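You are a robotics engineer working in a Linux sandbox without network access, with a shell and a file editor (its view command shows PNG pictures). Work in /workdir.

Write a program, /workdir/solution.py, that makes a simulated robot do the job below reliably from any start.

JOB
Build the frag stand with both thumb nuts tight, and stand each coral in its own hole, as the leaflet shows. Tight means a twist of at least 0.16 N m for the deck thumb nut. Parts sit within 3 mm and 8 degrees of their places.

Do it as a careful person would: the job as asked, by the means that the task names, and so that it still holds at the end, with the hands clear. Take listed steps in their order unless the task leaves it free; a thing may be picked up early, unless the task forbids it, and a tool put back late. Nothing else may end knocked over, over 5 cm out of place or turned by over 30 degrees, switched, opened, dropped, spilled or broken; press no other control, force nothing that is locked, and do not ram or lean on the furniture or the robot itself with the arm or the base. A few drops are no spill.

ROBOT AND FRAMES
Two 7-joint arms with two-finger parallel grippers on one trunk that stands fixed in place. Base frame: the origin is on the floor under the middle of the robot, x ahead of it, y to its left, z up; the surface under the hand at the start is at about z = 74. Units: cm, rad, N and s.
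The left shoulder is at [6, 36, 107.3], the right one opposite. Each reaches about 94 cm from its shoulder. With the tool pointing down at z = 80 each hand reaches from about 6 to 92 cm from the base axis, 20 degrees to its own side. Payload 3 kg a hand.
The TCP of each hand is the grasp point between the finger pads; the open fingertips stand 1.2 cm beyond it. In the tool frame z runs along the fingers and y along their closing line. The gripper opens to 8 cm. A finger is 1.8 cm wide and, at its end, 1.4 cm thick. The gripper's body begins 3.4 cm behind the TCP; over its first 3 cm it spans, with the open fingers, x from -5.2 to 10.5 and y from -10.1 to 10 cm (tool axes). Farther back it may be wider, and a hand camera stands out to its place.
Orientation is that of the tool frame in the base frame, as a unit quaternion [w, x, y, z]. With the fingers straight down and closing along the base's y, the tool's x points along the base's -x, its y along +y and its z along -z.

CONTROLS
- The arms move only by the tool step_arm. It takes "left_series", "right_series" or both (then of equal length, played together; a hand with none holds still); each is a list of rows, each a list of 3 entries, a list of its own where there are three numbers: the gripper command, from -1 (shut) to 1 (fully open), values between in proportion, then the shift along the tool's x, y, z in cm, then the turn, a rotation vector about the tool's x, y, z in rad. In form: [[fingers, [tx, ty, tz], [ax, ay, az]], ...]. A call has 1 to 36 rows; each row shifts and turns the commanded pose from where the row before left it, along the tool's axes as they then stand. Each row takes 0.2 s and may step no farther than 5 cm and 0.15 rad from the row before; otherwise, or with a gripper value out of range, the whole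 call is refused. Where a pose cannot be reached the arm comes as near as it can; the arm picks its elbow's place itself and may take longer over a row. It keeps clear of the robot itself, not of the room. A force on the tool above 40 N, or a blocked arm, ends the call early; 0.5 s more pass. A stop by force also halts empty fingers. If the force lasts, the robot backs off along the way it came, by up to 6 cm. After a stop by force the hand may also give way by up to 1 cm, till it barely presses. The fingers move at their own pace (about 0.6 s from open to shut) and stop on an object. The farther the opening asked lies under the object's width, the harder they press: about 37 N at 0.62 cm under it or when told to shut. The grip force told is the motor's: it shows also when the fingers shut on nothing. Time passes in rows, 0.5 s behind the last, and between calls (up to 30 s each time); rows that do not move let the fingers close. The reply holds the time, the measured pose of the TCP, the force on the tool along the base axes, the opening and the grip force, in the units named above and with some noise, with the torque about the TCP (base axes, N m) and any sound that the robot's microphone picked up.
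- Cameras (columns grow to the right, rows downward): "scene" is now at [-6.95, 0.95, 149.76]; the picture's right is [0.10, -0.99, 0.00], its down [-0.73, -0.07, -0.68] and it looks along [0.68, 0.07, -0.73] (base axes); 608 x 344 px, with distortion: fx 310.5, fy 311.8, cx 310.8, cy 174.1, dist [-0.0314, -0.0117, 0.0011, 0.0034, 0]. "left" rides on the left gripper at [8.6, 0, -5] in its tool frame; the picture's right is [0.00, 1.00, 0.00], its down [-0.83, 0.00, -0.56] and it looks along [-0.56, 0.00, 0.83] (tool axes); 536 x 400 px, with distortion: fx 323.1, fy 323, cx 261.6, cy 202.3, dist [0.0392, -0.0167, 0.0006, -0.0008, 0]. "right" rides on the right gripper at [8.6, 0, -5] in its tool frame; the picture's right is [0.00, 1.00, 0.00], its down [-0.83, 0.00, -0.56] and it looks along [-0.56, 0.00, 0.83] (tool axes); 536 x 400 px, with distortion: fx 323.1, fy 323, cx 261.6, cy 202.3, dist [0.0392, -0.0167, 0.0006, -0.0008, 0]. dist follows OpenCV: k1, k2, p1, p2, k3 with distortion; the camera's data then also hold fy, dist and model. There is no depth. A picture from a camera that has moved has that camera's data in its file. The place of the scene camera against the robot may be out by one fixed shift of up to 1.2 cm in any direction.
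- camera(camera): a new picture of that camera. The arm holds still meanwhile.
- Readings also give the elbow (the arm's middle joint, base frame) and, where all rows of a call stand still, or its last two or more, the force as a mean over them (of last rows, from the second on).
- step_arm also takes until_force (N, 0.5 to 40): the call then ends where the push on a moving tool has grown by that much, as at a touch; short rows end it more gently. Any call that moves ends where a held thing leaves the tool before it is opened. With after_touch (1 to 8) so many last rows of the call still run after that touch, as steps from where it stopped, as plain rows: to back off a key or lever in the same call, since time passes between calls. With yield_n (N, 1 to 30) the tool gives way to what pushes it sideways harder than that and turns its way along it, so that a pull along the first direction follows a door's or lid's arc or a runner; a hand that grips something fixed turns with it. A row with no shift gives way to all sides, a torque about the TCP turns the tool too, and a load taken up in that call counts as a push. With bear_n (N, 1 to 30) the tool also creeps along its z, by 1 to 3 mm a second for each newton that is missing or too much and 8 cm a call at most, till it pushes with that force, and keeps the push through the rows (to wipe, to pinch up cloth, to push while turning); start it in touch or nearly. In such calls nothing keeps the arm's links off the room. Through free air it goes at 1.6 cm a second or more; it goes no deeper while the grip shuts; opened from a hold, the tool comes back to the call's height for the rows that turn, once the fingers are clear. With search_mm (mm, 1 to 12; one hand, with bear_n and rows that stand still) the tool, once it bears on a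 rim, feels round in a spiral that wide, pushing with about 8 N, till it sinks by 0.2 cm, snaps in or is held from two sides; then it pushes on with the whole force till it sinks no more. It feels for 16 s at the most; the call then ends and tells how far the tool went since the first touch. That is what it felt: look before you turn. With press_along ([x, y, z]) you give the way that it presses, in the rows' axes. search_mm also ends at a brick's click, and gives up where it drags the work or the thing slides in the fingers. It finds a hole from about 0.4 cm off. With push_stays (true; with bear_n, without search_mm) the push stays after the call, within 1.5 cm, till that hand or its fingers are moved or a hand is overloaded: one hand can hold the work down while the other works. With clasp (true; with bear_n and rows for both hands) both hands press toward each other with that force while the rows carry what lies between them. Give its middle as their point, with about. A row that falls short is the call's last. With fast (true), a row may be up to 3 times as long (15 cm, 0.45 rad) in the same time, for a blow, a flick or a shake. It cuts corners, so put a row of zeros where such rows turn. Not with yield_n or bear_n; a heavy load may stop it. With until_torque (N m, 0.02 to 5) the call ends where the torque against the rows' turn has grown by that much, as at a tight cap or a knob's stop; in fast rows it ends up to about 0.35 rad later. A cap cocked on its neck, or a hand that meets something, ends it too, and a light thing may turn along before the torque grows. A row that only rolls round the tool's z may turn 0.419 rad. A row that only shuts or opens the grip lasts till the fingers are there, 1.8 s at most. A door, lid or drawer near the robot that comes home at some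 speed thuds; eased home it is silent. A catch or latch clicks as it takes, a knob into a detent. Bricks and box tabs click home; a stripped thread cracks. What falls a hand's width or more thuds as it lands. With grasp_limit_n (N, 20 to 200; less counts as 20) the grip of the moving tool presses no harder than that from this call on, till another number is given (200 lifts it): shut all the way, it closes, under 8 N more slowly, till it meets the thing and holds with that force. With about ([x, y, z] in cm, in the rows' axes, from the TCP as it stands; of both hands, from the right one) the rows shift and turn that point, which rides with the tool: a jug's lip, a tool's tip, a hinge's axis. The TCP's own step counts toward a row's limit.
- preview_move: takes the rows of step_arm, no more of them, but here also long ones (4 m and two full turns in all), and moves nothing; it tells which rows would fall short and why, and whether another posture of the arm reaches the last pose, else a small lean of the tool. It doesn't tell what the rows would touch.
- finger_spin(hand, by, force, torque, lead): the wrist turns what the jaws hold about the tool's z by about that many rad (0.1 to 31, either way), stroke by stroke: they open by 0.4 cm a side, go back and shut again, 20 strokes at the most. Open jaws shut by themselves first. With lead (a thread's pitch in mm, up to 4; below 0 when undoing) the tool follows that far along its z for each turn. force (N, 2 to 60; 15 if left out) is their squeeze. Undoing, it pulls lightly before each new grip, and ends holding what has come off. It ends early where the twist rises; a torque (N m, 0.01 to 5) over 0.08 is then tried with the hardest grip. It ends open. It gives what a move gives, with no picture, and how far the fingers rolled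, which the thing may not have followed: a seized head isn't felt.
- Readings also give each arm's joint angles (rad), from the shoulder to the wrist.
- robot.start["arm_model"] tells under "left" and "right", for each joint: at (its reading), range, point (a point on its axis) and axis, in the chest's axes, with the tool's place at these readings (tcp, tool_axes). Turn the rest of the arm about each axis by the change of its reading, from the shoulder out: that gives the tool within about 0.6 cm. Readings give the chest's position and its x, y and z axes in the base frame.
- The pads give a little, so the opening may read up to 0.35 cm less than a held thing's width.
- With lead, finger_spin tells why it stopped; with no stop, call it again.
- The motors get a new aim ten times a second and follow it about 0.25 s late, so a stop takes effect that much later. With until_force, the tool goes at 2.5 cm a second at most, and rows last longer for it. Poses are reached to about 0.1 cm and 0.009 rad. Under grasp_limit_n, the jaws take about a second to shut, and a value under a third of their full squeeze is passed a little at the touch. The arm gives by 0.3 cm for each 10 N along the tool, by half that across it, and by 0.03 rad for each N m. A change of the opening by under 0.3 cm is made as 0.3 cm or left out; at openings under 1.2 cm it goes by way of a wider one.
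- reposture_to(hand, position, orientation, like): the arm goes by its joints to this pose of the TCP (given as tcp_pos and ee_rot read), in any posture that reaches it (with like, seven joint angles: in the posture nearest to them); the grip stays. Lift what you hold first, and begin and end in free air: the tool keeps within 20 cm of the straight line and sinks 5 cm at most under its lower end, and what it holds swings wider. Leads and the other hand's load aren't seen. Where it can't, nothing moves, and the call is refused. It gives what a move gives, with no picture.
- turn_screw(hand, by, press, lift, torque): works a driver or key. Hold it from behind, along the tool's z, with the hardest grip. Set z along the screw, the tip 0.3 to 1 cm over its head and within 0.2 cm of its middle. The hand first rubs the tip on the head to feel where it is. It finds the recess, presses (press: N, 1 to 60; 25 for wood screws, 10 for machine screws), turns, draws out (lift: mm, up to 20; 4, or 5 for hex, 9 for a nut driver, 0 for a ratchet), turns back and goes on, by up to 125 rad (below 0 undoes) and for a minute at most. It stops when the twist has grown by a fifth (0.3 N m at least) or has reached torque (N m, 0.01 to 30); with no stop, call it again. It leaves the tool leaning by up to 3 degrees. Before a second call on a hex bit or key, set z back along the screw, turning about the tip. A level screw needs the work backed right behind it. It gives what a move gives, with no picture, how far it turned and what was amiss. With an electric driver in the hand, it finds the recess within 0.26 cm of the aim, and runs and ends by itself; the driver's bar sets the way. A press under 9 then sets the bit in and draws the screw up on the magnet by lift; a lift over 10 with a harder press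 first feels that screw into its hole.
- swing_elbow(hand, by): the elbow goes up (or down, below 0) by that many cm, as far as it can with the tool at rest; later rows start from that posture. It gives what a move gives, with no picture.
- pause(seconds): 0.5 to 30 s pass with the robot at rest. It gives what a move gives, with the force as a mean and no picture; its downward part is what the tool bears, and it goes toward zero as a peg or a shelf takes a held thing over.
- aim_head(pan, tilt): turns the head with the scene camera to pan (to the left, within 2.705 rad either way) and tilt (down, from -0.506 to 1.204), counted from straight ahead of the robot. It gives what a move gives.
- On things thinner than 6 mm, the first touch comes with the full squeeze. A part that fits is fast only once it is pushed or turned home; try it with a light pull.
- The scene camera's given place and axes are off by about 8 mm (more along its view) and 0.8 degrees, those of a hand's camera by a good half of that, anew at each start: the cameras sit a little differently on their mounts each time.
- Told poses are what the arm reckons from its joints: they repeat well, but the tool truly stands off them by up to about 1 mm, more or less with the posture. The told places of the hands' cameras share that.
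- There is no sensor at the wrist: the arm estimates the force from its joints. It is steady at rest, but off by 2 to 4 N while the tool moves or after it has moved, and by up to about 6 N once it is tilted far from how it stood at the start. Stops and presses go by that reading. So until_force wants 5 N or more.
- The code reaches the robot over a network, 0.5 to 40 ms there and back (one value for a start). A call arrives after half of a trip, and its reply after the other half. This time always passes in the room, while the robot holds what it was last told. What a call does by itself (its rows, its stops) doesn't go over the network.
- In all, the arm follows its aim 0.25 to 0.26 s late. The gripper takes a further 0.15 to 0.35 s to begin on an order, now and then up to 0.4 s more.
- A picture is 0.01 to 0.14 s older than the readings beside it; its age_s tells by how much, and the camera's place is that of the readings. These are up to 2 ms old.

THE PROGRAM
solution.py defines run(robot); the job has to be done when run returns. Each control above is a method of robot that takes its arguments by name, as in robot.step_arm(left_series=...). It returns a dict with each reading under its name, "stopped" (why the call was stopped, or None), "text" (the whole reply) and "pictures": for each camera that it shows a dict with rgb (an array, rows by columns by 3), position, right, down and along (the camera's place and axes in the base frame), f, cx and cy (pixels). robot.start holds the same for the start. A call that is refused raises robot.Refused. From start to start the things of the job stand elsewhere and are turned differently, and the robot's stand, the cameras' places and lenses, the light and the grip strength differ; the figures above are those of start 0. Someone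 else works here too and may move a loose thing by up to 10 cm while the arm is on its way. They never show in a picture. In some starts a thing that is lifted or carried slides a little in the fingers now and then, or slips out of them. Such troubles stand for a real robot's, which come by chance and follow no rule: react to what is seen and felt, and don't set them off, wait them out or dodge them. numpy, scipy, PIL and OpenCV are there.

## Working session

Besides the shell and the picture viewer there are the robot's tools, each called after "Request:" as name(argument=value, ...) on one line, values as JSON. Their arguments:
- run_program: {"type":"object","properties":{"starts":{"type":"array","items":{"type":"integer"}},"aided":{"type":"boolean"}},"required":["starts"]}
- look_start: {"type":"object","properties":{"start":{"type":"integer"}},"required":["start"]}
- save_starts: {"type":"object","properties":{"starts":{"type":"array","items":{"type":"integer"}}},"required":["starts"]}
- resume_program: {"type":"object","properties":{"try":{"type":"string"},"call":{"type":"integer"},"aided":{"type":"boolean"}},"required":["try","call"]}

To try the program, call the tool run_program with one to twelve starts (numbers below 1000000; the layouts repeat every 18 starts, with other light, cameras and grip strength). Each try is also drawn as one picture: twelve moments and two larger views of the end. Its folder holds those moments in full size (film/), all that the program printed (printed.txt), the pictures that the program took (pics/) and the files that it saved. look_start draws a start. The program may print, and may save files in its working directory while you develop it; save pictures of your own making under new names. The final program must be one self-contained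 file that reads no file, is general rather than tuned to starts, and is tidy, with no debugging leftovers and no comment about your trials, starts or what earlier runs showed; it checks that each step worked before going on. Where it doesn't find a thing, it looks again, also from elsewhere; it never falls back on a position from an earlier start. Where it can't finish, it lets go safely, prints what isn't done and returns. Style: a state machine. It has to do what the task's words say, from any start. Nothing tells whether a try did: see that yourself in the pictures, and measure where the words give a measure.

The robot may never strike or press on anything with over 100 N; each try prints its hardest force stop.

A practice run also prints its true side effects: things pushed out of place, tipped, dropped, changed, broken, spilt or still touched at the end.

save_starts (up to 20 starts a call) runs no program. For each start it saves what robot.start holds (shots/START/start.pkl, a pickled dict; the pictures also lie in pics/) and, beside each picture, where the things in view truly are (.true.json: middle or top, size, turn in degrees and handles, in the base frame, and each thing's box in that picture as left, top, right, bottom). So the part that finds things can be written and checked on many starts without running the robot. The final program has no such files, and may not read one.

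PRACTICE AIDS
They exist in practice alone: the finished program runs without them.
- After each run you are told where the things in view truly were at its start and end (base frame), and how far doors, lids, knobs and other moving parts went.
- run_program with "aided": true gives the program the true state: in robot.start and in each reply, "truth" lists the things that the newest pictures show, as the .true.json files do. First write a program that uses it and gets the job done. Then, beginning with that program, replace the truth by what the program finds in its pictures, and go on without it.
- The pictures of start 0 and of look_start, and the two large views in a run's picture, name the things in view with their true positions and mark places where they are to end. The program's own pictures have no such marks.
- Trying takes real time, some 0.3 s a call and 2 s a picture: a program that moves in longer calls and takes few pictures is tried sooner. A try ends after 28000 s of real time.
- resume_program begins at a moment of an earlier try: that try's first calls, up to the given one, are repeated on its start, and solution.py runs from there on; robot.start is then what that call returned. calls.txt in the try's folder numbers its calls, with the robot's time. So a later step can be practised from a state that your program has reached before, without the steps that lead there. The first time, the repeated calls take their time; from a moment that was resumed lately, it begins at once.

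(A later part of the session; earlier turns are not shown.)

View /workdir/tmp/a.png

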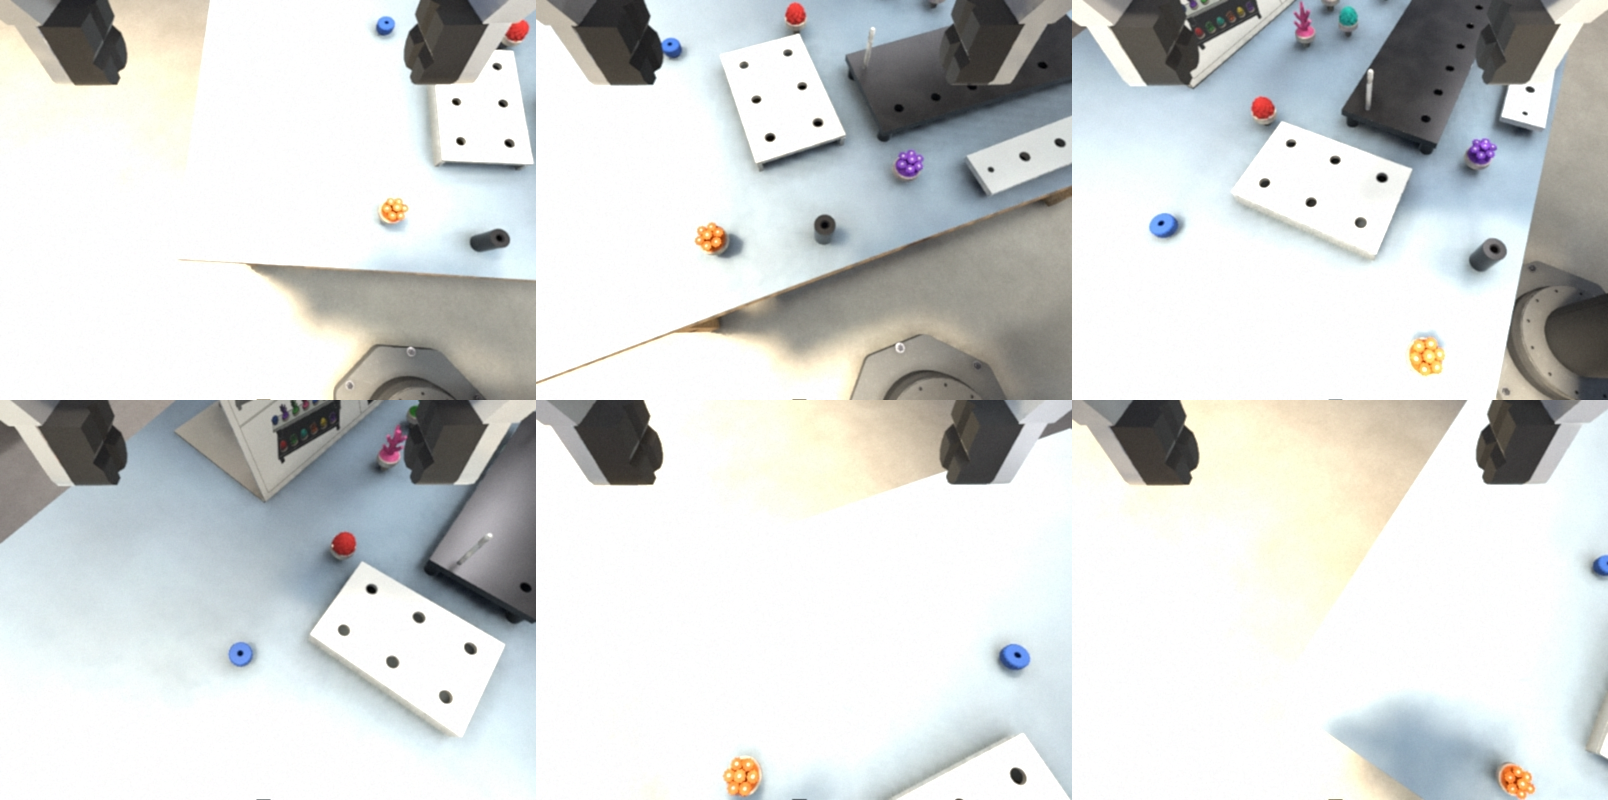

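```bash
cd /workdir && ls -la . dev tmp | head -120 && cat dev/p1_base.py dev/p2_view.py
```

```text
.:
total 112
drwxr-xr-x  8 agent agent  4096 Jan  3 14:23 .
drwxr-xr-x 22 root  root   4096 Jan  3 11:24 ..
drwxr-xr-x  2 agent agent  4096 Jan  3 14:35 dev
-rw-r--r--  1 agent agent   868 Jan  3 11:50 exp1.py
-rw-r--r--  1 agent agent   369 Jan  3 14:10 exp10.py
-rw-r--r--  1 agent agent  1538 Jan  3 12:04 exp2.py
-rw-r--r--  1 agent agent  1058 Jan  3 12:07 exp3.py
-rw-r--r--  1 agent agent   900 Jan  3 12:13 exp4.py
-rw-r--r--  1 agent agent  1932 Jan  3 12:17 exp5.py
-rw-r--r--  1 agent agent  1422 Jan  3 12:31 exp6.py
-rw-r--r--  1 agent agent  1619 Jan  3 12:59 exp7.py
-rw-r--r--  1 agent agent  1255 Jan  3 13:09 exp8.py
-rw-r--r--  1 agent agent  1062 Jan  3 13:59 exp9.py
-rw-r--r--  1 agent agent  2248 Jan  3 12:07 lib0.py
-rw-r--r--  1 agent agent  2871 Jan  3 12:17 lib1.py
drwxr-xr-x  2 agent agent  4096 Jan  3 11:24 pics
drwxr-xr-x 38 agent agent  4096 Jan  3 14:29 runs
drwxr-xr-x 38 agent agent  4096 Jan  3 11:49 shots
-rw-r--r--  1 agent agent 26585 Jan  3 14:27 solution.py
drwxr-xr-x  3 agent agent  4096 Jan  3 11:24 start0
drwxr-xr-x  2 agent agent  4096 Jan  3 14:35 tmp

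dev:
total 84
drwxr-xr-x 2 agent agent  4096 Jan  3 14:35 .
drwxr-xr-x 8 agent agent  4096 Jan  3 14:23 ..
-rw-r--r-- 1 agent agent 32508 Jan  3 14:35 built.py
-rw-r--r-- 1 agent agent  1890 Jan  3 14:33 load.py
-rw-r--r-- 1 agent agent  3730 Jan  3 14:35 p1_base.py
-rw-r--r-- 1 agent agent 12927 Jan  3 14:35 p2_view.py
-rw-r--r-- 1 agent agent  6645 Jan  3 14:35 p3_plates.py
-rw-r--r-- 1 agent agent  9206 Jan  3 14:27 p5_arm.py

tmp:
total 15216
drwxr-xr-x 2 agent agent    4096 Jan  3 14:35 .
drwxr-xr-x 8 agent agent    4096 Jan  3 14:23 ..
-rw-r--r-- 1 agent agent 1459771 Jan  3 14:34 a.png
-rw-r--r-- 1 agent agent 2921167 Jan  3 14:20 b.png
-rw-r--r-- 1 agent agent 2570983 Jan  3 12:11 c.png
-rw-r--r-- 1 agent agent    1900 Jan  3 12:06 cam.py
-rw-r--r-- 1 agent agent      46 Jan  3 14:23 col.py
-rw-r--r-- 1 agent agent    4046 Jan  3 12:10 geo1.py
-rw-r--r-- 1 agent agent    1195 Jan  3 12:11 geo2.py
-rw-r--r-- 1 agent agent    2235 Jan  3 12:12 geo3.py
-rw-r--r-- 1 agent agent 2794217 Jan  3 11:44 m0.png
-rw-r--r-- 1 agent agent 2812710 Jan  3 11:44 m1.png
-rw-r--r-- 1 agent agent 2933177 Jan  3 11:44 m2.png
-rw-r--r-- 1 agent agent     413 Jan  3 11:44 mont.py
-rw-r--r-- 1 agent agent     224 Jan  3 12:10 mount0.npy
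-rw-r--r-- 1 agent agent     943 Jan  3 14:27 survey_run.py
-rw-r--r-- 1 agent agent    1214 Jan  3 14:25 t1.py
-rw-r--r-- 1 agent agent     258 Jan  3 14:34 t2.py
-rw-r--r-- 1 agent agent    1187 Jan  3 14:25 t3.py
-rw-r--r-- 1 agent agent    1007 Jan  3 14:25 t4.py
-rw-r--r-- 1 agent agent     629 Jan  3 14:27 t5.py
-rw-r--r-- 1 agent agent    1667 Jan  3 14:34 t6.py
-rw-r--r-- 1 agent agent    1443 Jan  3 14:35 t7.py
-rw-r--r-- 1 agent agent     732 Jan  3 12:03 tile.py
"""Build the frag stand and stand each coral in its hole.

The hand cameras survey the table and are calibrated on the holes of the white plates.  Each part
is found by fitting its shape to the pictures, taken with a grip that a collision model allows,
and felt into its place.  A state machine runs the steps in the leaflet's order and checks each.
Lengths are in cm, angles in rad.
"""
import itertools
import math
from dataclasses import dataclass, field

import cv2
import numpy as np
from scipy import ndimage, optimize
from scipy.spatial.transform import Rotation

# ---------------------------------------------------------------- the kit

TABLE = 74.0
HANDS = ("left", "right")
UP = np.array([0.0, 0.0, 1.0])

BASE_TOP, BASE_THICK, BASE_HALF = 77.0, 0.8, (15.0, 6.2)
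STUDS, STUD_TOP, STUD_RADIUS = ((-13.5, 3.5), (13.5, 3.5)), 82.7, 0.3
BASE_HOLES = tuple((u, -3.7) for u in (-12.0, -7.2, -2.4, 2.4, 7.2, 12.0))
DECK_REST_TOP, DECK_TOP, DECK_THICK, DECK_HALF = 76.6, 81.8, 0.8, (15.0, 2.5)
DECK_HOLES = tuple((u, 0.0) for u in (-9.2, -4.6, 0.0, 4.6, 9.2))
DECK_EYES = ((-13.5, 0.0), (13.5, 0.0))
RACK_TOP, RACK_HALF = 76.4, (9.0, 6.0)
RACK_HOLES = tuple((u, v) for u in (-5.8, 0.0, 5.8) for v in (-3.0, 3.0))
LEAFLET_HALF, LEAFLET_DEPTH, LEAFLET_TOP = 21.0, 20.0, 96.0


# ---------------------------------------------------------------- geometry

def unit(v):
    return v / np.maximum(np.linalg.norm(v, axis=-1, keepdims=True), 1e-9)


def turn(vector):
    """Rotation matrix of a rotation vector."""
    return Rotation.from_rotvec(vector).as_matrix()


def turn_vector(matrix):
    return Rotation.from_matrix(matrix).as_rotvec()


def heading(angle):
    return np.array([math.cos(angle), math.sin(angle), 0.0])


def wrap(angle):
    return (angle + math.pi) % math.tau - math.pi


def pointing_down(yaw, pitch=0.0):
    """Tool axes with the fingers down; a positive pitch lowers the camera's side."""
    return turn(UP * yaw) @ turn([0.0, -pitch, 0.0]) @ np.diag([-1.0, 1.0, -1.0])


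def across(axis):
    """Two unit vectors square to an axis and to each other."""
    x, y, z = axis
    sign = math.copysign(1.0, z)
    a = -1.0 / (sign + z)
    return (np.array([1.0 + sign * x * x * a, sign * x * y * a, -sign * x]),
            np.array([x * y * a, sign + y * y * a, -y]))


def ring(count):
    angles = np.arange(count) * math.tau / count
    return np.c_[np.cos(angles), np.sin(angles), np.zeros(count)]


def box_corners(low, high):
    return np.array(list(itertools.product(*zip(low, high))), float)


@dataclass
class Plate:
    """A level thing: the place of its middle, its turn and the height of its top."""
    x: float
    y: float
    yaw: float
    top: float

    @property
    def axes(self):
        return turn(UP * self.yaw)

    def at(self, u, v, z=None):
        return self.points([[u, v, self.top if z is None else z]])[0]

    def points(self, local):
        """Base-frame places of points given as (along, across, height over the floor)."""
        return np.asarray(local, float) @ self.axes.T + [self.x, self.y, 0.0]

    def local(self, points):
        return (np.asarray(points, float) - [self.x, self.y, 0.0]) @ self.axes

    def box(self, half, low, high):
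        return self.points(box_corners((-half[0], -half[1], low), (half[0], half[1], high)))


def finger_boxes(opening):
    """Both fingers as boxes (low corner, high corner) in the tool frame."""
    boxes = []
    for half_x, thick, z0, z1 in ((0.9, 1.4, -0.8, 1.2), (0.95, 2.0, -1.6, -0.8), (1.05, 2.6, -3.4, -1.6)):
        boxes.append(((-half_x, opening / 2, z0), (half_x, opening / 2 + thick, z1)))
        boxes.append(((-half_x, -opening / 2 - thick, z0), (half_x, -opening / 2, z1)))
    return boxes


# ---------------------------------------------------------------- pictures

TABLE_COLOUR = np.array([0.44, 0.50, 0.55], np.float32)


class View:
    """A hand camera's picture, with the colours balanced on the table."""

    def __init__(self, picture, hand, mount, tcp, tool, opening):
        self.hand, self.mount = hand, mount
        self.tcp, self.tool, self.opening = tcp, tool, opening
        self.told_place = np.array(picture["position"], float)
        told = np.array([picture[k] for k in ("right", "down", "along")], float).T
        self.told_axes = Rotation.from_matrix(told).as_matrix()
        self.lens = np.array([[picture["f"], 0.0, picture["cx"]],
                              [0.0, picture.get("fy", picture["f"]), picture["cy"]], [0.0, 0.0, 1.0]])
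        self.dist = np.array(picture.get("dist", [0.0] * 5), float)
        self.raw = np.asarray(picture["rgb"])
        self.gain = np.ones(3, np.float32)
        self.correct()

    @property
    def rgb(self):
        return self.raw * self.gain

    def correct(self, margin=6):
        """Apply the mount's calibration and mask the fingers."""
        self.place = self.told_place + self.told_axes @ self.mount[:3]
        self.axes = self.told_axes @ turn(self.mount[3:])
        fingers = [box_corners(*box) @ self.tool.T + self.tcp for box in finger_boxes(self.opening)]
        self.free = ~self.cover(fingers, margin)

    def balance(self, solids, fallback):
        """Scale the colours so that the bare table looks the same in every picture."""
        rows, cols = np.mgrid[2:self.raw.shape[0]:5, 2:self.raw.shape[1]:5].reshape(2, -1)
        x, y, _ = self.on_level(np.c_[cols, rows], TABLE).T
        bare = (self.free & ~self.cover(solids, 5))[rows, cols] & (x > 40) & (x < 95) & (abs(y) < 60)
        colours = self.raw[rows[bare], cols[bare]].astype(np.float32) + 1
        colours = colours[colours.max(axis=1) < 243]
        if len(colours) < 250:
            self.gain = fallback
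            return
        blueness = colours[:, 2] / colours[:, 0]
        low, high = np.percentile(blueness, (45, 90))
        self.gain = TABLE_COLOUR / np.median(colours[(blueness >= low) & (blueness <= high)], axis=0)

    def project(self, points):
        """Pixels of points; points behind the camera land far outside the picture."""
        local = (points - self.place) @ self.axes
        depth = np.maximum(local[..., 2], 0.05)
        x, y = local[..., 0] / depth, local[..., 1] / depth
        r2 = np.minimum(x * x + y * y, 1.5)
        k1, k2, p1, p2, k3 = self.dist
        radial = 1 + r2 * (k1 + r2 * (k2 + r2 * k3))
        near = r2 < 1.5
        xd = x * radial + near * (2 * p1 * x * y + p2 * (r2 + 2 * x * x))
        yd = y * radial + near * (p1 * (r2 + 2 * y * y) + 2 * p2 * x * y)
        return np.stack([xd * self.lens[0, 0] + self.lens[0, 2], yd * self.lens[1, 1] + self.lens[1, 2]], -1)

    def normalised(self, pixels):
        return cv2.undistortPoints(np.asarray(pixels, float).reshape(-1, 1, 2), self.lens, self.dist)[:, 0]

    def on_level(self, pixels, z):
        """Where the rays through pixels meet a level plane."""
        flat = self.normalised(pixels)
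        rays = np.c_[flat, np.ones(len(flat))] @ self.axes.T
        return self.place + rays * ((z - self.place[2]) / np.minimum(rays[:, 2:], -1e-3))

    def cover(self, solids, margin=0):
        """Mask of the pixels that convex solids, each given by its corners, take up."""
        mask = np.zeros(self.raw.shape[:2], np.uint8)
        for corners in solids:
            depth = (corners - self.place) @ self.axes[:, 2]
            front, behind = depth > 1.0, depth <= 1.0
            if not front.any():
                continue
            share = (depth[front, None] - 1.0) / (depth[front, None] - depth[behind])
            cuts = corners[front, None] + share[..., None] * (corners[behind] - corners[front, None])
            pixels = self.project(np.r_[corners[front], cuts.reshape(-1, 3)])
            cv2.fillConvexPoly(mask, cv2.convexHull(np.round(pixels).astype(np.int32)), 1)
        if margin:
            mask = cv2.dilate(mask, np.ones((2 * margin + 1,) * 2, np.uint8))
        return mask > 0

    def sample(self, image, points, usable=None):
        """Values of an image at points (a two-dimensional array of them), and where they count."""
        pixels = self.project(points).astype(np.float32)
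        values = cv2.remap(image, pixels, None, cv2.INTER_LINEAR, borderMode=cv2.BORDER_REPLICATE)
        mask = (self.free if usable is None else usable).astype(np.uint8)
        return values, cv2.remap(mask, pixels, None, cv2.INTER_NEAREST) > 0

    def scale(self, points, directions):
        """Pixels per cm for small steps from points along directions."""
        return np.linalg.norm(self.project(points + 0.1 * directions) - self.project(points), axis=-1) * 10

    def edges(self, image, points, normals, reach, usable=None):
        """Offset along each normal to the steepest rise of an image, and how clear that rise is."""
        steps = np.linspace(-1.3 * reach, 1.3 * reach, 53)
        values, seen = self.sample(image, points[:, None] + steps[:, None] * normals[:, None], usable)
        rise = ndimage.gaussian_filter1d(values, 2.0, axis=1, order=1, mode="nearest")
        rows, best = np.arange(len(points)), 6 + rise[:, 6:-6].argmax(axis=1)
        before, peak, after = (rise[rows, best + k] for k in (-1, 0, 1))
        shift = np.clip((before - after) / np.minimum(2 * (before - 2 * peak + after), -1e-9), -0.5, 0.5)
        contrast = (values[rows, best + 5] - values[rows, best - 5]) / (values[rows, best] + 0.08)
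        clear = seen[:, 10:-10].all(axis=1) & (peak >= before) & (peak >= after)
        return steps[best] + shift * (steps[1] - steps[0]), np.clip(contrast / 0.15, 0, 1) * clear


def robust_solve(rows, targets, weights, scale, damping):
    """Weighted linear least squares that lets outliers go; also gives the final weights."""
    used = weights
    for spread in (4 * scale, 2 * scale, scale, scale, scale):
        solution = np.linalg.solve(rows.T @ (rows * used[:, None]) + np.diag(damping), rows.T @ (used * targets))
        used = weights / (1 + ((rows @ solution - targets) / spread) ** 2) ** 2
    return solution, used


def top_down(views, images, z, cell=0.4):
    """The mean of several pictures' maps, laid on a level plane, and that plane's points."""
    x, y = np.meshgrid(np.arange(26.0, 112.0, cell), np.arange(-74.0, 74.0, cell), indexing="ij")
    points = np.stack([x, y, np.full_like(x, z)], -1)
    total, count = np.zeros(x.shape, np.float32), np.zeros(x.shape, np.float32)
    for view, image in zip(views, images):
        values, seen = view.sample(image, points)
        total += values * seen
        count += seen
    return total / (count + 0.3), points


def best_match(image, points, pattern, yaws, reach, x_range):
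    """Score, place and turn at which a pattern, a function of (along, across), suits a map best."""
    cell = points[1, 0, 0] - points[0, 0, 0]
    span = np.arange(-int(reach / cell), int(reach / cell) + 1) * cell
    dx, dy = np.meshgrid(span, span, indexing="ij")
    best = (-np.inf, 0.0, 0.0, 0.0)
    for yaw in yaws:
        c, s = math.cos(yaw), math.sin(yaw)
        kernel = pattern(c * dx + s * dy, c * dy - s * dx).astype(np.float32)
        score = cv2.filter2D(image, -1, kernel / abs(kernel).sum(), borderType=cv2.BORDER_CONSTANT)
        score[(points[..., 0] < x_range[0]) | (points[..., 0] > x_range[1])] = -1
        i, j = np.unravel_index(score.argmax(), score.shape)
        best = max(best, (score[i, j], points[i, j, 0], points[i, j, 1], yaw))
    return best


# ---------------------------------------------------------------- white plates and calibration

def fit_hole(view, brightness, centre, radius):
    """Centre and radius of the dark round hole near a point, or None."""
    spokes, centre = ring(32), centre.copy()
    for reach in (0.3, 0.2):
        offsets, weights = view.edges(brightness, centre + radius * spokes, spokes, reach)
        if weights.sum() < 26:
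            return None
        step, used = robust_solve(np.c_[spokes[:, :2], np.ones(32)], offsets, weights, 0.05, [1e-3] * 3)
        centre[:2] += step[:2]
        radius += step[2]
    return (centre, radius) if used.sum() > 20 and 0.25 < radius < 0.85 else None


def find_holes(view):
    """Holes in the white plates that a picture shows, as points at the plates' height."""
    red = np.ascontiguousarray(view.rgb[..., 0])
    around = cv2.morphologyEx(cv2.GaussianBlur(red, (0, 0), 1), cv2.MORPH_CLOSE, np.ones((41, 41), np.uint8))
    dark = (red < 0.7 * around) & (around > TABLE_COLOUR[0]) & view.free
    _, _, stats, middles = cv2.connectedComponentsWithStats(dark.astype(np.uint8))
    holes = []
    for area, pixel in zip(stats[1:, cv2.CC_STAT_AREA], middles[1:]):
        centre, right, below = view.on_level(pixel + np.array([[0, 0], [1, 0], [0, 1]]), RACK_TOP)
        radius = math.sqrt(area * abs(np.cross(right - centre, below - centre)[2]) / math.pi)
        hole = fit_hole(view, red, centre, radius) if area > 12 and 0.2 < radius < 0.9 else None
        if hole:
            holes.append(hole[0])
    return holes


def match_holes(holes, pattern, pitch, top):
    """The plate whose pattern explains most holes, and how many of its own holes were met."""
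    local = np.c_[pattern, np.full(len(pattern), top)]
    best = (0.0, 0, None)
    for a, b in itertools.permutations(holes, 2):
        if abs(np.linalg.norm(b - a) - 2 * pitch) < 0.6 and (b - a)[0] >= 0:
            yaw = math.atan2(b[1] - a[1], b[0] - a[0])
            offsets = local[:, :2] @ turn(UP * yaw)[:2, :2].T
            middles = (a + b)[:2] / 2 - offsets
            gaps = np.linalg.norm((middles[:, None] + offsets)[:, :, None] - holes[:, :2], axis=-1).min(axis=2)
            scores = np.clip(1.5 - gaps, 0, 1).sum(axis=1)
            k = scores.argmax()
            if scores[k] > best[0]:
                best = (scores[k], int((gaps[k] < 1.0).sum()), Plate(*middles[k], yaw, top))
    return best[2], best[1]


def find_white_plates(views):
    """The loose deck and the racks; fits the cameras' mounts to their holes on the way."""
    sightings = [(view, hole) for view in views for hole in find_holes(view)]
    groups = []
    for _, hole in sightings:
        group = next((g for g in groups if np.linalg.norm(np.mean(g, axis=0) - hole) < 1.5), None)
        if group is None:
            groups.append([hole])
        else:
            group.append(hole)
    holes = np.array([np.mean(g, axis=0) for g in groups]).reshape(-1, 3)
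    plates, matches = [], []
    for pattern, pitch, top, least in ((DECK_HOLES + DECK_EYES, 4.6, DECK_REST_TOP, 6),
                                       (RACK_HOLES, 5.8, RACK_TOP, 5), (RACK_HOLES, 5.8, RACK_TOP, 5)):
        plate, met = match_holes(holes, pattern, pitch, top)
        if met < least:
            continue
        for u, v in pattern:
            holes = holes[np.linalg.norm(holes - plate.at(u, v), axis=1) > 1.5]
            matches += [(len(plates), u, v, view, view.normalised(view.project(hole))[0])
                        for view, hole in sightings if np.linalg.norm(hole - plate.at(u, v)) < 1.6]
        plates.append(plate)
    if matches:
        adjust_bundle(views, plates, matches)
    decks = [p for p in plates if p.top == DECK_REST_TOP]
    return (decks[0] if decks else None), [p for p in plates if p.top == RACK_TOP]


def adjust_bundle(views, plates, matches):
    """Refine the plates' places and both cameras' mounts together."""
    index, u, v, seen_by, seen = zip(*matches)
    index, u, v, seen = map(np.array, (index, u, v, seen))
    side = np.array([HANDS.index(view.hand) for view in seen_by])
    places = np.array([view.told_place for view in seen_by])
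    axes = np.array([view.told_axes for view in seen_by])
    tops = np.array([plate.top for plate in plates])[index]
    spread = np.tile([0.5] * 3 + [0.008] * 3, 2)

    def errors(values):
        mounts = values[:12].reshape(2, 6)
        x, y, yaw = values[12:].reshape(-1, 3)[index].T
        points = np.c_[x + u * np.cos(yaw) - v * np.sin(yaw), y + u * np.sin(yaw) + v * np.cos(yaw), tops]
        local = np.einsum("ni,nij->nj", points - places, axes) - mounts[side, :3]
        local = np.einsum("ni,nij->nj", local, turn(mounts[:, 3:])[side])
        return np.r_[((local[:, :2] / local[:, 2:] - seen) / 0.0015).ravel(), values[:12] / spread]

    start = np.r_[np.zeros(12), np.ravel([(p.x, p.y, p.yaw) for p in plates])]
    values = optimize.least_squares(errors, start, loss="soft_l1", f_scale=1.5, x_scale="jac").x
    for plate, (x, y, yaw) in zip(plates, values[12:].reshape(-1, 3)):
        plate.x, plate.y, plate.yaw = x, y, yaw
    for view in views:
        view.mount[:] = values[:12].reshape(2, 6)[HANDS.index(view.hand)]
        view.correct()
```

```bash
cd /workdir && cat dev/p3_plates.py dev/p5_arm.py dev/load.py tmp/t7.py tmp/survey_run.py
```

```text
# ---------------------------------------------------------------- base, deck and leaflet

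def rim_marks(view, plate, half, thick, corner):
    """Points and outward normals on a plate's outline, and which lie on a side that shows."""
    points, normals = [], []
    for axis, sign in itertools.product((0, 1), (-1, 1)):
        for along in np.arange(corner - half[1 - axis], half[1 - axis] - corner + 0.01, 0.4):
            points.append([sign * half[0], along, plate.top] if axis == 0 else [along, sign * half[1], plate.top])
            normals.append(sign * np.eye(3)[axis])
    points, normals = plate.points(points), np.array(normals) @ plate.axes.T
    shows = ((view.place - points) * normals).sum(axis=1) > 0
    return points - np.outer(shows, UP * thick), normals, shows


def hole_marks(plate, holes, radius):
    spokes = ring(16)
    points = np.concatenate([plate.at(u, v) + radius * spokes for u, v in holes])
    return points, np.tile(spokes, (len(holes), 1))


def base_marks(view, base, fine):
    """The base's edges as (image, points, direction in which the image brightens, weight)."""
    blue = np.ascontiguousarray(view.rgb[..., 2])
    points, normals, shows = rim_marks(view, base, BASE_HALF, BASE_THICK, 1.8)
    marks = [(blue, points, normals, np.where(shows, 0.3, 1.0))]
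    if fine:
        marks.append((blue, *hole_marks(base, BASE_HOLES, 0.6), 0.5))
    return marks


def deck_marks(view, deck, fine):
    red = np.ascontiguousarray(view.rgb[..., 0])
    points, normals, shows = rim_marks(view, deck, DECK_HALF, DECK_THICK, 0.5)
    marks = [(red, points, -normals, np.where(shows, 0.0 if fine else 0.3, 1.0))]
    if fine:
        marks += [(red, *hole_marks(deck, DECK_HOLES, 0.6), 1.0), (red, *hole_marks(deck, DECK_EYES, 0.35), 0.5)]
    return marks


def rack_marks(view, rack, fine):
    red = np.ascontiguousarray(view.rgb[..., 0])
    return [(red, *hole_marks(rack, RACK_HOLES, 0.7), 1.0)]


def mounted_deck(base):
    return Plate(*base.at(0.0, STUDS[0][1])[:2], base.yaw, DECK_TOP)


def track(plate, sources, reaches=(1.0, 0.5, 0.25, 0.25)):
    """Fit a plate's place and turn to edges; gives it with the share of its edges that were met.

    Each source is a view, a function that gives the marks for a plate, and a mask of usable pixels.
    """
    share = 0.0
    for reach in reaches:
        rows, targets, weights, looked = [], [], [], 1e-6
        for view, marks, usable in sources:
            for image, points, normals, weight in marks(view, plate, reach < 0.6):
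                offsets, clear = view.edges(image, points, normals, reach, usable)
                sharp = np.minimum(view.scale(points, normals) / 12, 1.0) ** 2 * weight
                arm = points - [plate.x, plate.y, 0.0]
                rows.append(np.c_[normals[:, :2], np.cross(arm, normals)[:, 2]])
                targets.append(offsets)
                weights.append(clear * sharp)
                looked += (view.sample(image, points[None], usable)[1][0] * sharp).sum()
        step, used = robust_solve(*map(np.concatenate, (rows, targets, weights)), reach / 3, [0.3, 0.3, 40.0])
        plate = Plate(plate.x + step[0], plate.y + step[1], plate.yaw + step[2], plate.top)
        share = used.sum() / (looked + 5.0)
    return plate, share


def stud_evidence(views, base):
    """How well the pictures show the studs and the holes for a base that stands this way round."""
    total = 0.0
    for view in views:
        grey = view.rgb.mean(axis=2)
        for u, v in STUDS:
            rod = base.points([[u, v, z] for z in np.linspace(78, 82, 9)])
            side = unit(np.cross(rod[0] - view.place, UP))
            values, seen = view.sample(grey, rod[:, None] + np.outer([-0.7, 0, 0.7], side))
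            total += (np.clip(values[:, 1] - values[:, ::2].max(axis=1), -0.03, 0.2) * seen.all(axis=1)).sum()
        holes = base.points([[u, v, BASE_TOP] for u, v in BASE_HOLES])
        values, seen = view.sample(grey, holes[:, None] + np.r_[np.zeros((1, 3)), ring(4) * 1.1])
        total += 3 * (np.clip(values[:, 1:].min(axis=1) - values[:, 0], -0.03, 0.2) * seen.all(axis=1)).sum()
    return total


def find_base(views):
    """The dark base with its studs, or None."""
    dark = [np.clip((0.8 - view.rgb[..., 2] / TABLE_COLOUR[2]) * 4, 0, 1) for view in views]
    darkness, points = top_down(views, dark, BASE_TOP)

    def pattern(u, v):
        outside = np.maximum(abs(u) - BASE_HALF[0], abs(v) - BASE_HALF[1])
        return (outside < 0) - 1.5 * ((outside > 0.4) & (outside < 2.0))

    score, x, y, yaw = best_match(darkness, points, pattern, np.radians(np.arange(0, 180, 3)), 19, (42, 85))
    sources = [(view, base_marks, view.free) for view in views]
    base = track(Plate(x, y, yaw, BASE_TOP), sources, (1.5, 0.8))[0]
    ways = [Plate(base.x, base.y, wrap(base.yaw + half), BASE_TOP) for half in (0, math.pi)]
    base, share = track(max(ways, key=lambda way: stud_evidence(views, way)), sources, (0.5, 0.25))
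    return base if share > 0.3 else None


def paper_map(view):
    """Positive where a picture is less blue than the table, negative on the table."""
    rgb = cv2.GaussianBlur(view.rgb, (0, 0), 0.8)
    blueness = (rgb[..., 2] - rgb[..., 0]) / (rgb[..., 2] + rgb[..., 0] + 0.05)
    return np.clip((0.06 - blueness) / 0.04, -1, 1) * (view.raw.max(axis=2) < 245)


def leaflet_marks(view, leaflet, fine):
    foot = [[u, 0.0, TABLE + 0.1] for u in np.arange(1 - LEAFLET_HALF, LEAFLET_HALF, 0.5)]
    sides = [[sign * LEAFLET_HALF, t * LEAFLET_DEPTH, TABLE + t * (LEAFLET_TOP - TABLE)]
             for sign in (-1, 1) for t in np.arange(0.02, 0.4, 0.02)]
    inward = [[0.0, 1.0, 0.0]] * len(foot) + [[-np.sign(u), 0.0, 0.0] for u, _, _ in sides]
    return [(paper_map(view) + 1, leaflet.points(foot + sides), np.array(inward) @ leaflet.axes.T, 1.0)]


def find_leaflet(views, solids):
    """The middle of the leaflet's front edge, turned so that `across` points up the board."""
    paper, points = top_down(views, [paper_map(view) * ~view.cover(solids, 2) for view in views], TABLE)

    def pattern(u, v):
        width = abs(u) < LEAFLET_HALF
        beside = (abs(u) > LEAFLET_HALF + 0.5) & (abs(u) < LEAFLET_HALF + 6)
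        return (width & (v > 0) & (v < 4)) * 1.0 - (width & (v < 0) & (v > -3)) - 2.0 * (beside & (abs(v - 1) < 3))

    score, x, y, yaw = best_match(paper, points, pattern, np.radians(np.arange(-126, -53, 3)), 29, (60, 106))
    if score < 0.25:
        return None
    sources = [(view, leaflet_marks, view.free & ~view.cover(solids, 2)) for view in views]
    return track(Plate(x, y, yaw, LEAFLET_TOP), sources, (1.2, 0.6))[0]


# ---------------------------------------------------------------- the arms

class Trouble(Exception):
    """A step did not go as it should."""


@dataclass
class Pose:
    """Place and axes of a tool."""
    place: np.ndarray
    axes: np.ndarray

    def moved(self, shift):
        return Pose(self.place + shift, self.axes)

    def raised(self, height):
        return self.moved(UP * height)

    def carry(self, local):
        """Base-frame places of points in the tool frame."""
        return local @ self.axes.T + self.place

    def local(self, points):
        return (points - self.place) @ self.axes

    def lean_and_yaw(self):
        """The axes as a lean (a level rotation vector) after a yaw with the fingers down."""
        along = self.axes[:, 2]
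        lean = unit(np.cross(-UP, along)) * math.acos(np.clip(-along[2], -1, 1))
        side = turn(-lean) @ self.axes[:, 1]
        return lean, math.atan2(-side[0], side[1])


def pose_at(x, y, z, yaw=0.0, pitch=0.0):
    return Pose(np.array([x, y, z], float), pointing_down(yaw, pitch))


class Chain:
    """An arm's kinematics."""

    def __init__(self, start, hand):
        model, chest = start["arm_model"][hand], np.array(start["chest axes"], float)
        self.side = 1 if hand == "left" else -1
        self.at = np.array(model["at"])
        self.low, self.high = np.array(model["range"]).T
        self.points = np.array(model["point"]) @ chest + start["chest position"]
        self.axes = np.array(model["axis"]) @ chest
        self.tcp = np.array(model["tcp"]) @ chest + start["chest position"]
        self.tool = Rotation.from_matrix((np.array(model["tool_axes"]) @ chest).T).as_matrix()

    def bearing(self, place):
        return math.atan2(place[1] - self.points[0, 1], place[0] - self.points[0, 0])

    def yaw_of(self, pose, roll=None):
        """A pose's yaw, counted round the way on which the last joint is nearest to `roll`."""
        roll = (self.low[6] + self.high[6]) / 2 if roll is None else roll
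        near = self.bearing(pose.place) + self.side * roll
        return near + wrap(pose.lean_and_yaw()[1] - near)

    def roll_of(self, pose):
        """About the last joint's angle at a pose."""
        return self.side * (self.yaw_of(pose) - self.bearing(pose.place))

    def forward(self, angles):
        count = len(angles)
        spin, shift = np.tile(np.eye(3), (count, 1, 1)), np.zeros((count, 3))
        points, axes = np.empty((count, 7, 3)), np.empty((count, 7, 3))
        for i in range(7):
            points[:, i], axes[:, i] = spin @ self.points[i] + shift, spin @ self.axes[i]
            spin = spin @ turn((angles[:, i] - self.at[i])[:, None] * self.axes[i])
            shift = points[:, i] - spin @ self.points[i]
        return spin @ self.tcp + shift, spin @ self.tool, points, axes

    def solve(self, poses):
        """For each pose: whether it is well in reach, and the places of the wrist and the elbow."""
        places, goals = np.array([p.place for p in poses]), np.array([p.axes for p in poses])
        angles = np.array([[-self.side * self.bearing(p.place), 0.5, 0.0, 1.7, 0.0, 1.0, self.roll_of(p)]
                           for p in poses])
        low, high = self.low + 0.12, self.high - 0.12
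        low[3] = 0.68
        for _ in range(16):
            tcp, tool, points, axes = self.forward(angles)
            error = np.c_[(places - tcp) / 30, turn_vector(goals @ tool.transpose(0, 2, 1))]
            jacobian = np.concatenate([np.cross(axes, tcp[:, None] - points) / 30, axes], axis=2)
            gram = jacobian.transpose(0, 2, 1) @ jacobian + 1e-3 * np.eye(6)
            step = (jacobian @ np.linalg.solve(gram, error[..., None]))[..., 0]
            angles = np.clip(angles + np.clip(step, -0.4, 0.4), low, high)
        return np.linalg.norm(error, axis=1) < 0.004, points[:, 5], points[:, 3]

    def between(self, start, end, step, angle, roll=None):
        """Poses from `start` (left out) to `end`, turning the way that the last joint allows."""
        lean0, lean1 = start.lean_and_yaw()[0], end.lean_and_yaw()[0]
        yaw0, yaw1 = self.yaw_of(start, roll), self.yaw_of(end)
        if abs(wrap(yaw1 - yaw0)) < 0.05:
            yaw1 = yaw0 + wrap(yaw1 - yaw0)
        count = max(1, math.ceil(np.linalg.norm(end.place - start.place) / step),
                    math.ceil((np.linalg.norm(lean1 - lean0) + abs(yaw1 - yaw0)) / angle))
        return [Pose(start.place + t * (end.place - start.place),
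                     turn(lean0 + t * (lean1 - lean0)) @ pointing_down(yaw0 + t * (yaw1 - yaw0)))
                for t in np.arange(1, count + 1) / count]


class Arm:
    """One arm: its readings, the pose that it was told, and its moves."""

    def __init__(self, robot, hand):
        self.robot, self.hand = robot, hand
        self.chain = Chain(robot.start, hand)
        self.mount = np.zeros(6)
        self.gain = np.full(3, 1 / 255, np.float32)
        self.read(robot.start)
        self.aim, self.opening = self.pose, self.width
        self.load = None

    def read(self, reply):
        w, x, y, z = reply[self.hand + "_ee_rot"]
        self.pose = Pose(np.array(reply[self.hand + "_tcp_pos"], float), Rotation.from_quat([x, y, z, w]).as_matrix())
        self.width = reply[self.hand + "_width"]
        self.force = np.array(reply[self.hand + "_force"], float)
        self.roll = reply[self.hand + "_joint angles"][6]
        self.stopped = reply["stopped"] or ""

    def settle(self, reply, exact=True):
        """Take a move's reply, and keep track of the pose that the arm now aims at."""
        self.read(reply)
        slip = turn_vector(self.pose.axes @ self.aim.axes.T)
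        drift = self.pose.place - self.aim.place
        if self.stopped or not exact or np.linalg.norm(drift) > 0.3 or np.linalg.norm(slip) > 0.03:
            self.aim = self.pose
        else:
            self.aim = Pose(self.aim.place + 0.25 * drift, turn(0.25 * slip) @ self.aim.axes)

    def row(self, shift=(0, 0, 0), spin=(0, 0, 0)):
        return [float(np.clip(self.opening / 4 - 1, -1, 1)), [float(v) for v in shift], [float(v) for v in spin]]

    def rows_along(self, poses):
        """Rows that take the aim through poses."""
        rows = []
        for pose in poses:
            rows.append(self.row(self.aim.local(pose.place), turn_vector(self.aim.axes.T @ pose.axes)))
            self.aim = pose
        return rows

    def route(self, waypoints, step=4.5):
        """One pose for each row of a move through waypoints, with a rest at each corner."""
        poses, roll = [self.aim], self.roll
        for waypoint in waypoints:
            poses += poses[-1:] * (len(poses) > 1) + self.chain.between(poses[-1], waypoint, step, 0.145, roll)
            roll = None
        return poses[1:]

    def play(self, rows, exact=True, **options):
        self.settle(self.robot.step_arm(**{self.hand + "_series": rows}, **options), exact)

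    def move(self, *waypoints, step=4.5, opening=None):
        """Go through waypoints in free air."""
        self.opening = self.opening if opening is None else opening
        poses = self.route(waypoints, step)
        for first in range(0, len(poses), 36):
            self.play(self.rows_along(poses[first:first + 36]))
            if self.stopped:
                raise Trouble(f"the {self.hand} arm was stopped: {self.stopped}")
        if np.linalg.norm(self.pose.place - waypoints[-1].place) > 0.8:
            raise Trouble(f"the {self.hand} arm fell short")

    def trim(self, pose, within=0.06):
        """Work off what a move has left of its sideways error."""
        for _ in range(3):
            miss, slip = pose.place - self.pose.place, turn_vector(pose.axes @ self.pose.axes.T)
            if np.linalg.norm(miss[:2]) < within and abs(miss[2]) < 2 * within and np.linalg.norm(slip) < within / 8:
                return
            self.play(self.rows_along([Pose(self.aim.place + 0.8 * miss, turn(0.7 * slip) @ self.aim.axes)]))

    def grip(self, opening, **options):
        self.opening = opening
        self.play([self.row()], **options)

    def look(self, solids):
        """A picture from this hand; `solids` are the things known to hide the table."""
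        picture = self.robot.camera(camera=self.hand)["pictures"][self.hand]
        view = View(picture, self.hand, self.mount, self.pose.place, self.pose.axes, self.width)
        if not self.mount.any():
            view.correct(margin=18)
        view.balance(solids, self.gain)
        self.gain = view.gain
        return view


def move_together(arms, waypoints):
    """Move both arms at once, each through its own waypoints."""
    routes = [arm.route(way) for arm, way in zip(arms, waypoints)]
    length = max(map(len, routes))
    routes = [route + route[-1:] * (length - len(route)) for route in routes]
    for first in range(0, length, 36):
        series = {arm.hand + "_series": arm.rows_along(route[first:first + 36]) for arm, route in zip(arms, routes)}
        reply = arms[0].robot.step_arm(**series)
        for arm in arms:
            arm.settle(reply)
        if reply["stopped"]:
            raise Trouble(f"the arms were stopped: {reply['stopped']}")


import sys,glob,pickle,types,time,numpy as np,cv2
np.set_printoptions(precision=2,suppress=True,linewidth=170)
src=''.join(open(f).read() for f in sorted(glob.glob('/workdir/dev/p[0-9]*.py')))
open('/workdir/dev/built.py','w').write(src)
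sys.path.insert(0,'/workdir/dev')
import built as S
from built import *
def q2R(q): return Rotation.from_quat([q[1],q[2],q[3],q[0]]).as_matrix()
FILES={int(f.split('start')[1].split('/')[0]):f for f in sorted(glob.glob('/workdir/runs/01[16]_*/data.pkl'))}
STARTS=[s for s in FILES if s>=54]+[48,49,50,51,53]
def survey(s,tags=('s',)):
    d=pickle.load(open(FILES[s],'rb'))
    mounts={h:np.zeros(6) for h in HANDS}; views=[]; truth={}
    for x in d:
        for t in x['truth']:
            k=t['name']
            if k in('deck spacer','deck thumb nut'):
                L=truth.setdefault(k,[])
                if not any(np.linalg.norm(np.subtract(o['centre'],t['centre']))<1 for o in L): L.append(t)
            else: truth[k]=t
        h=x['cam']
        if h=='scene' or (tags and x['tag'] not in tags): continue
        r=x['readings']
        v=View(x['pic'],h,mounts[h],np.array(r[h+'_tcp_pos']),q2R(r[h+'_ee_rot']),r[h+'_width']); v.tag=x['tag']
        v.correct(18); v.balance([],np.ones(3,np.float32)/255); views.append(v)
    return views,truth
def bgr(rgb): return np.clip(rgb[...,::-1]*255,0,255).astype(np.uint8).copy()
def sheet(ims,cols,out='/workdir/tmp/a.png',scale=1):
    H=max(i.shape[0] for i in ims); W=max(i.shape[1] for i in ims)
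    ims=[cv2.copyMakeBorder(i if i.ndim==3 else cv2.cvtColor(i,8),0,H-i.shape[0],0,W-i.shape[1],0) for i in ims]
    while len(ims)%cols: ims.append(np.zeros_like(ims[0]))
    im=np.vstack([np.hstack(ims[i:i+cols]) for i in range(0,len(ims),cols)])
    if scale!=1: im=cv2.resize(im,None,fx=scale,fy=scale,interpolation=cv2.INTER_AREA if scale<1 else cv2.INTER_CUBIC)
    cv2.imwrite(out,im)
import sys; sys.path.insert(0,'/workdir/dev')
from load import *
ims=[]
bm=S.best_match; sc=[]
def spy(*a):
    r=bm(*a); sc.append(round(float(r[0]),2)); return r
S.best_match=spy
for s in STARTS:
    views,truth=survey(s); deck,racks=find_white_plates(views); t=time.time()
    b=find_base(views); t1=time.time(); tb=truth['frag stand base']
    solids=[b.box(BASE_HALF,74,77),deck.box(DECK_HALF,74,76.6)]+[r.box(RACK_HALF,74,76.4) for r in racks]
    L=find_leaflet(views,solids)
    ev=[stud_evidence(views,Plate(b.x,b.y,b.yaw+h,77)) for h in (0,np.pi)]
    single=[track(b,[(v,base_marks,v.free)]) for v in views]
    E=np.array([[*(np.linalg.norm(p.at(u,0)-b.at(u,0)) for u in(-13.5,13.5)),sh] for p,sh in single if sh>.45])
    print(s,'%.1f %.1f'%(t1-t,time.time()-t1),sc[-2:],np.array([b.x,b.y])-tb['centre'][:2],round(np.degrees(b.yaw)-tb['yaw'],1),np.round(ev,1),'share %.2f'%track(b,[(v,base_marks,v.free) for v in views],(.25,))[1],'single',len(E),np.median(E,0),E.max(0),'leaf',np.round([L.x,L.y,np.degrees(L.yaw)],1))
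    for v in (views[6:8] if s>=54 else views[4:6]):
        im=bgr(v.rgb); P=L.points([[-21,0,74],[21,0,74],[21,LEAFLET_DEPTH,LEAFLET_TOP],[-21,LEAFLET_DEPTH,LEAFLET_TOP],[-21,0,74]])
        for a,c in zip(P,P[1:]):
            for q in v.project(np.linspace(a,c,25)): cv2.circle(im,tuple(q.round().astype(int).tolist()),2,(0,0,255),-1)
        ims.append(im[::-1,::-1])
sheet(ims[:12]+ims[-12:],6,scale=.55)
import pickle
def mirrored(p): return (p[0],-p[1],p[2],-p[3],p[4])
SYM=[(44,40,108,0,-.3),(42,17,103,-.4,-.2),(56,22,102,-1.2,-.1),(73,22,104,-1.0,-.2),(70,46,112,.25,-.25),(56,30,103,1.1,-.1)]
PAIRS=[(p,mirrored(p)) for p in SYM]+[((66,4,106,0,-.35),(52,-48,108,-.5,-.3)),((52,48,108,.5,-.3),(50,-2,106,0,-.35))]
def run(robot):
    arms=[Arm(robot,h) for h in HANDS]; data=[]
    for pair in PAIRS:
        try: move_together(arms,[[pose_at(*p)] for p in pair])
        except Trouble as e: print(e)
        for a,p in zip(arms,pair):
            e=np.linalg.norm(a.pose.place-p[:3])
            if e>.3: print('short',p,e)
            r=robot.camera(camera=a.hand)
            data.append(dict(cam=a.hand,tag='s',pic=r['pictures'][a.hand],truth=r['truth'],readings={a.hand+'_tcp_pos':a.pose.place,a.hand+'_ee_rot':np.roll(Rotation.from_matrix(a.pose.axes).as_quat(),1),a.hand+'_width':a.width}))
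    pickle.dump(data,open('data.pkl','wb'))
```

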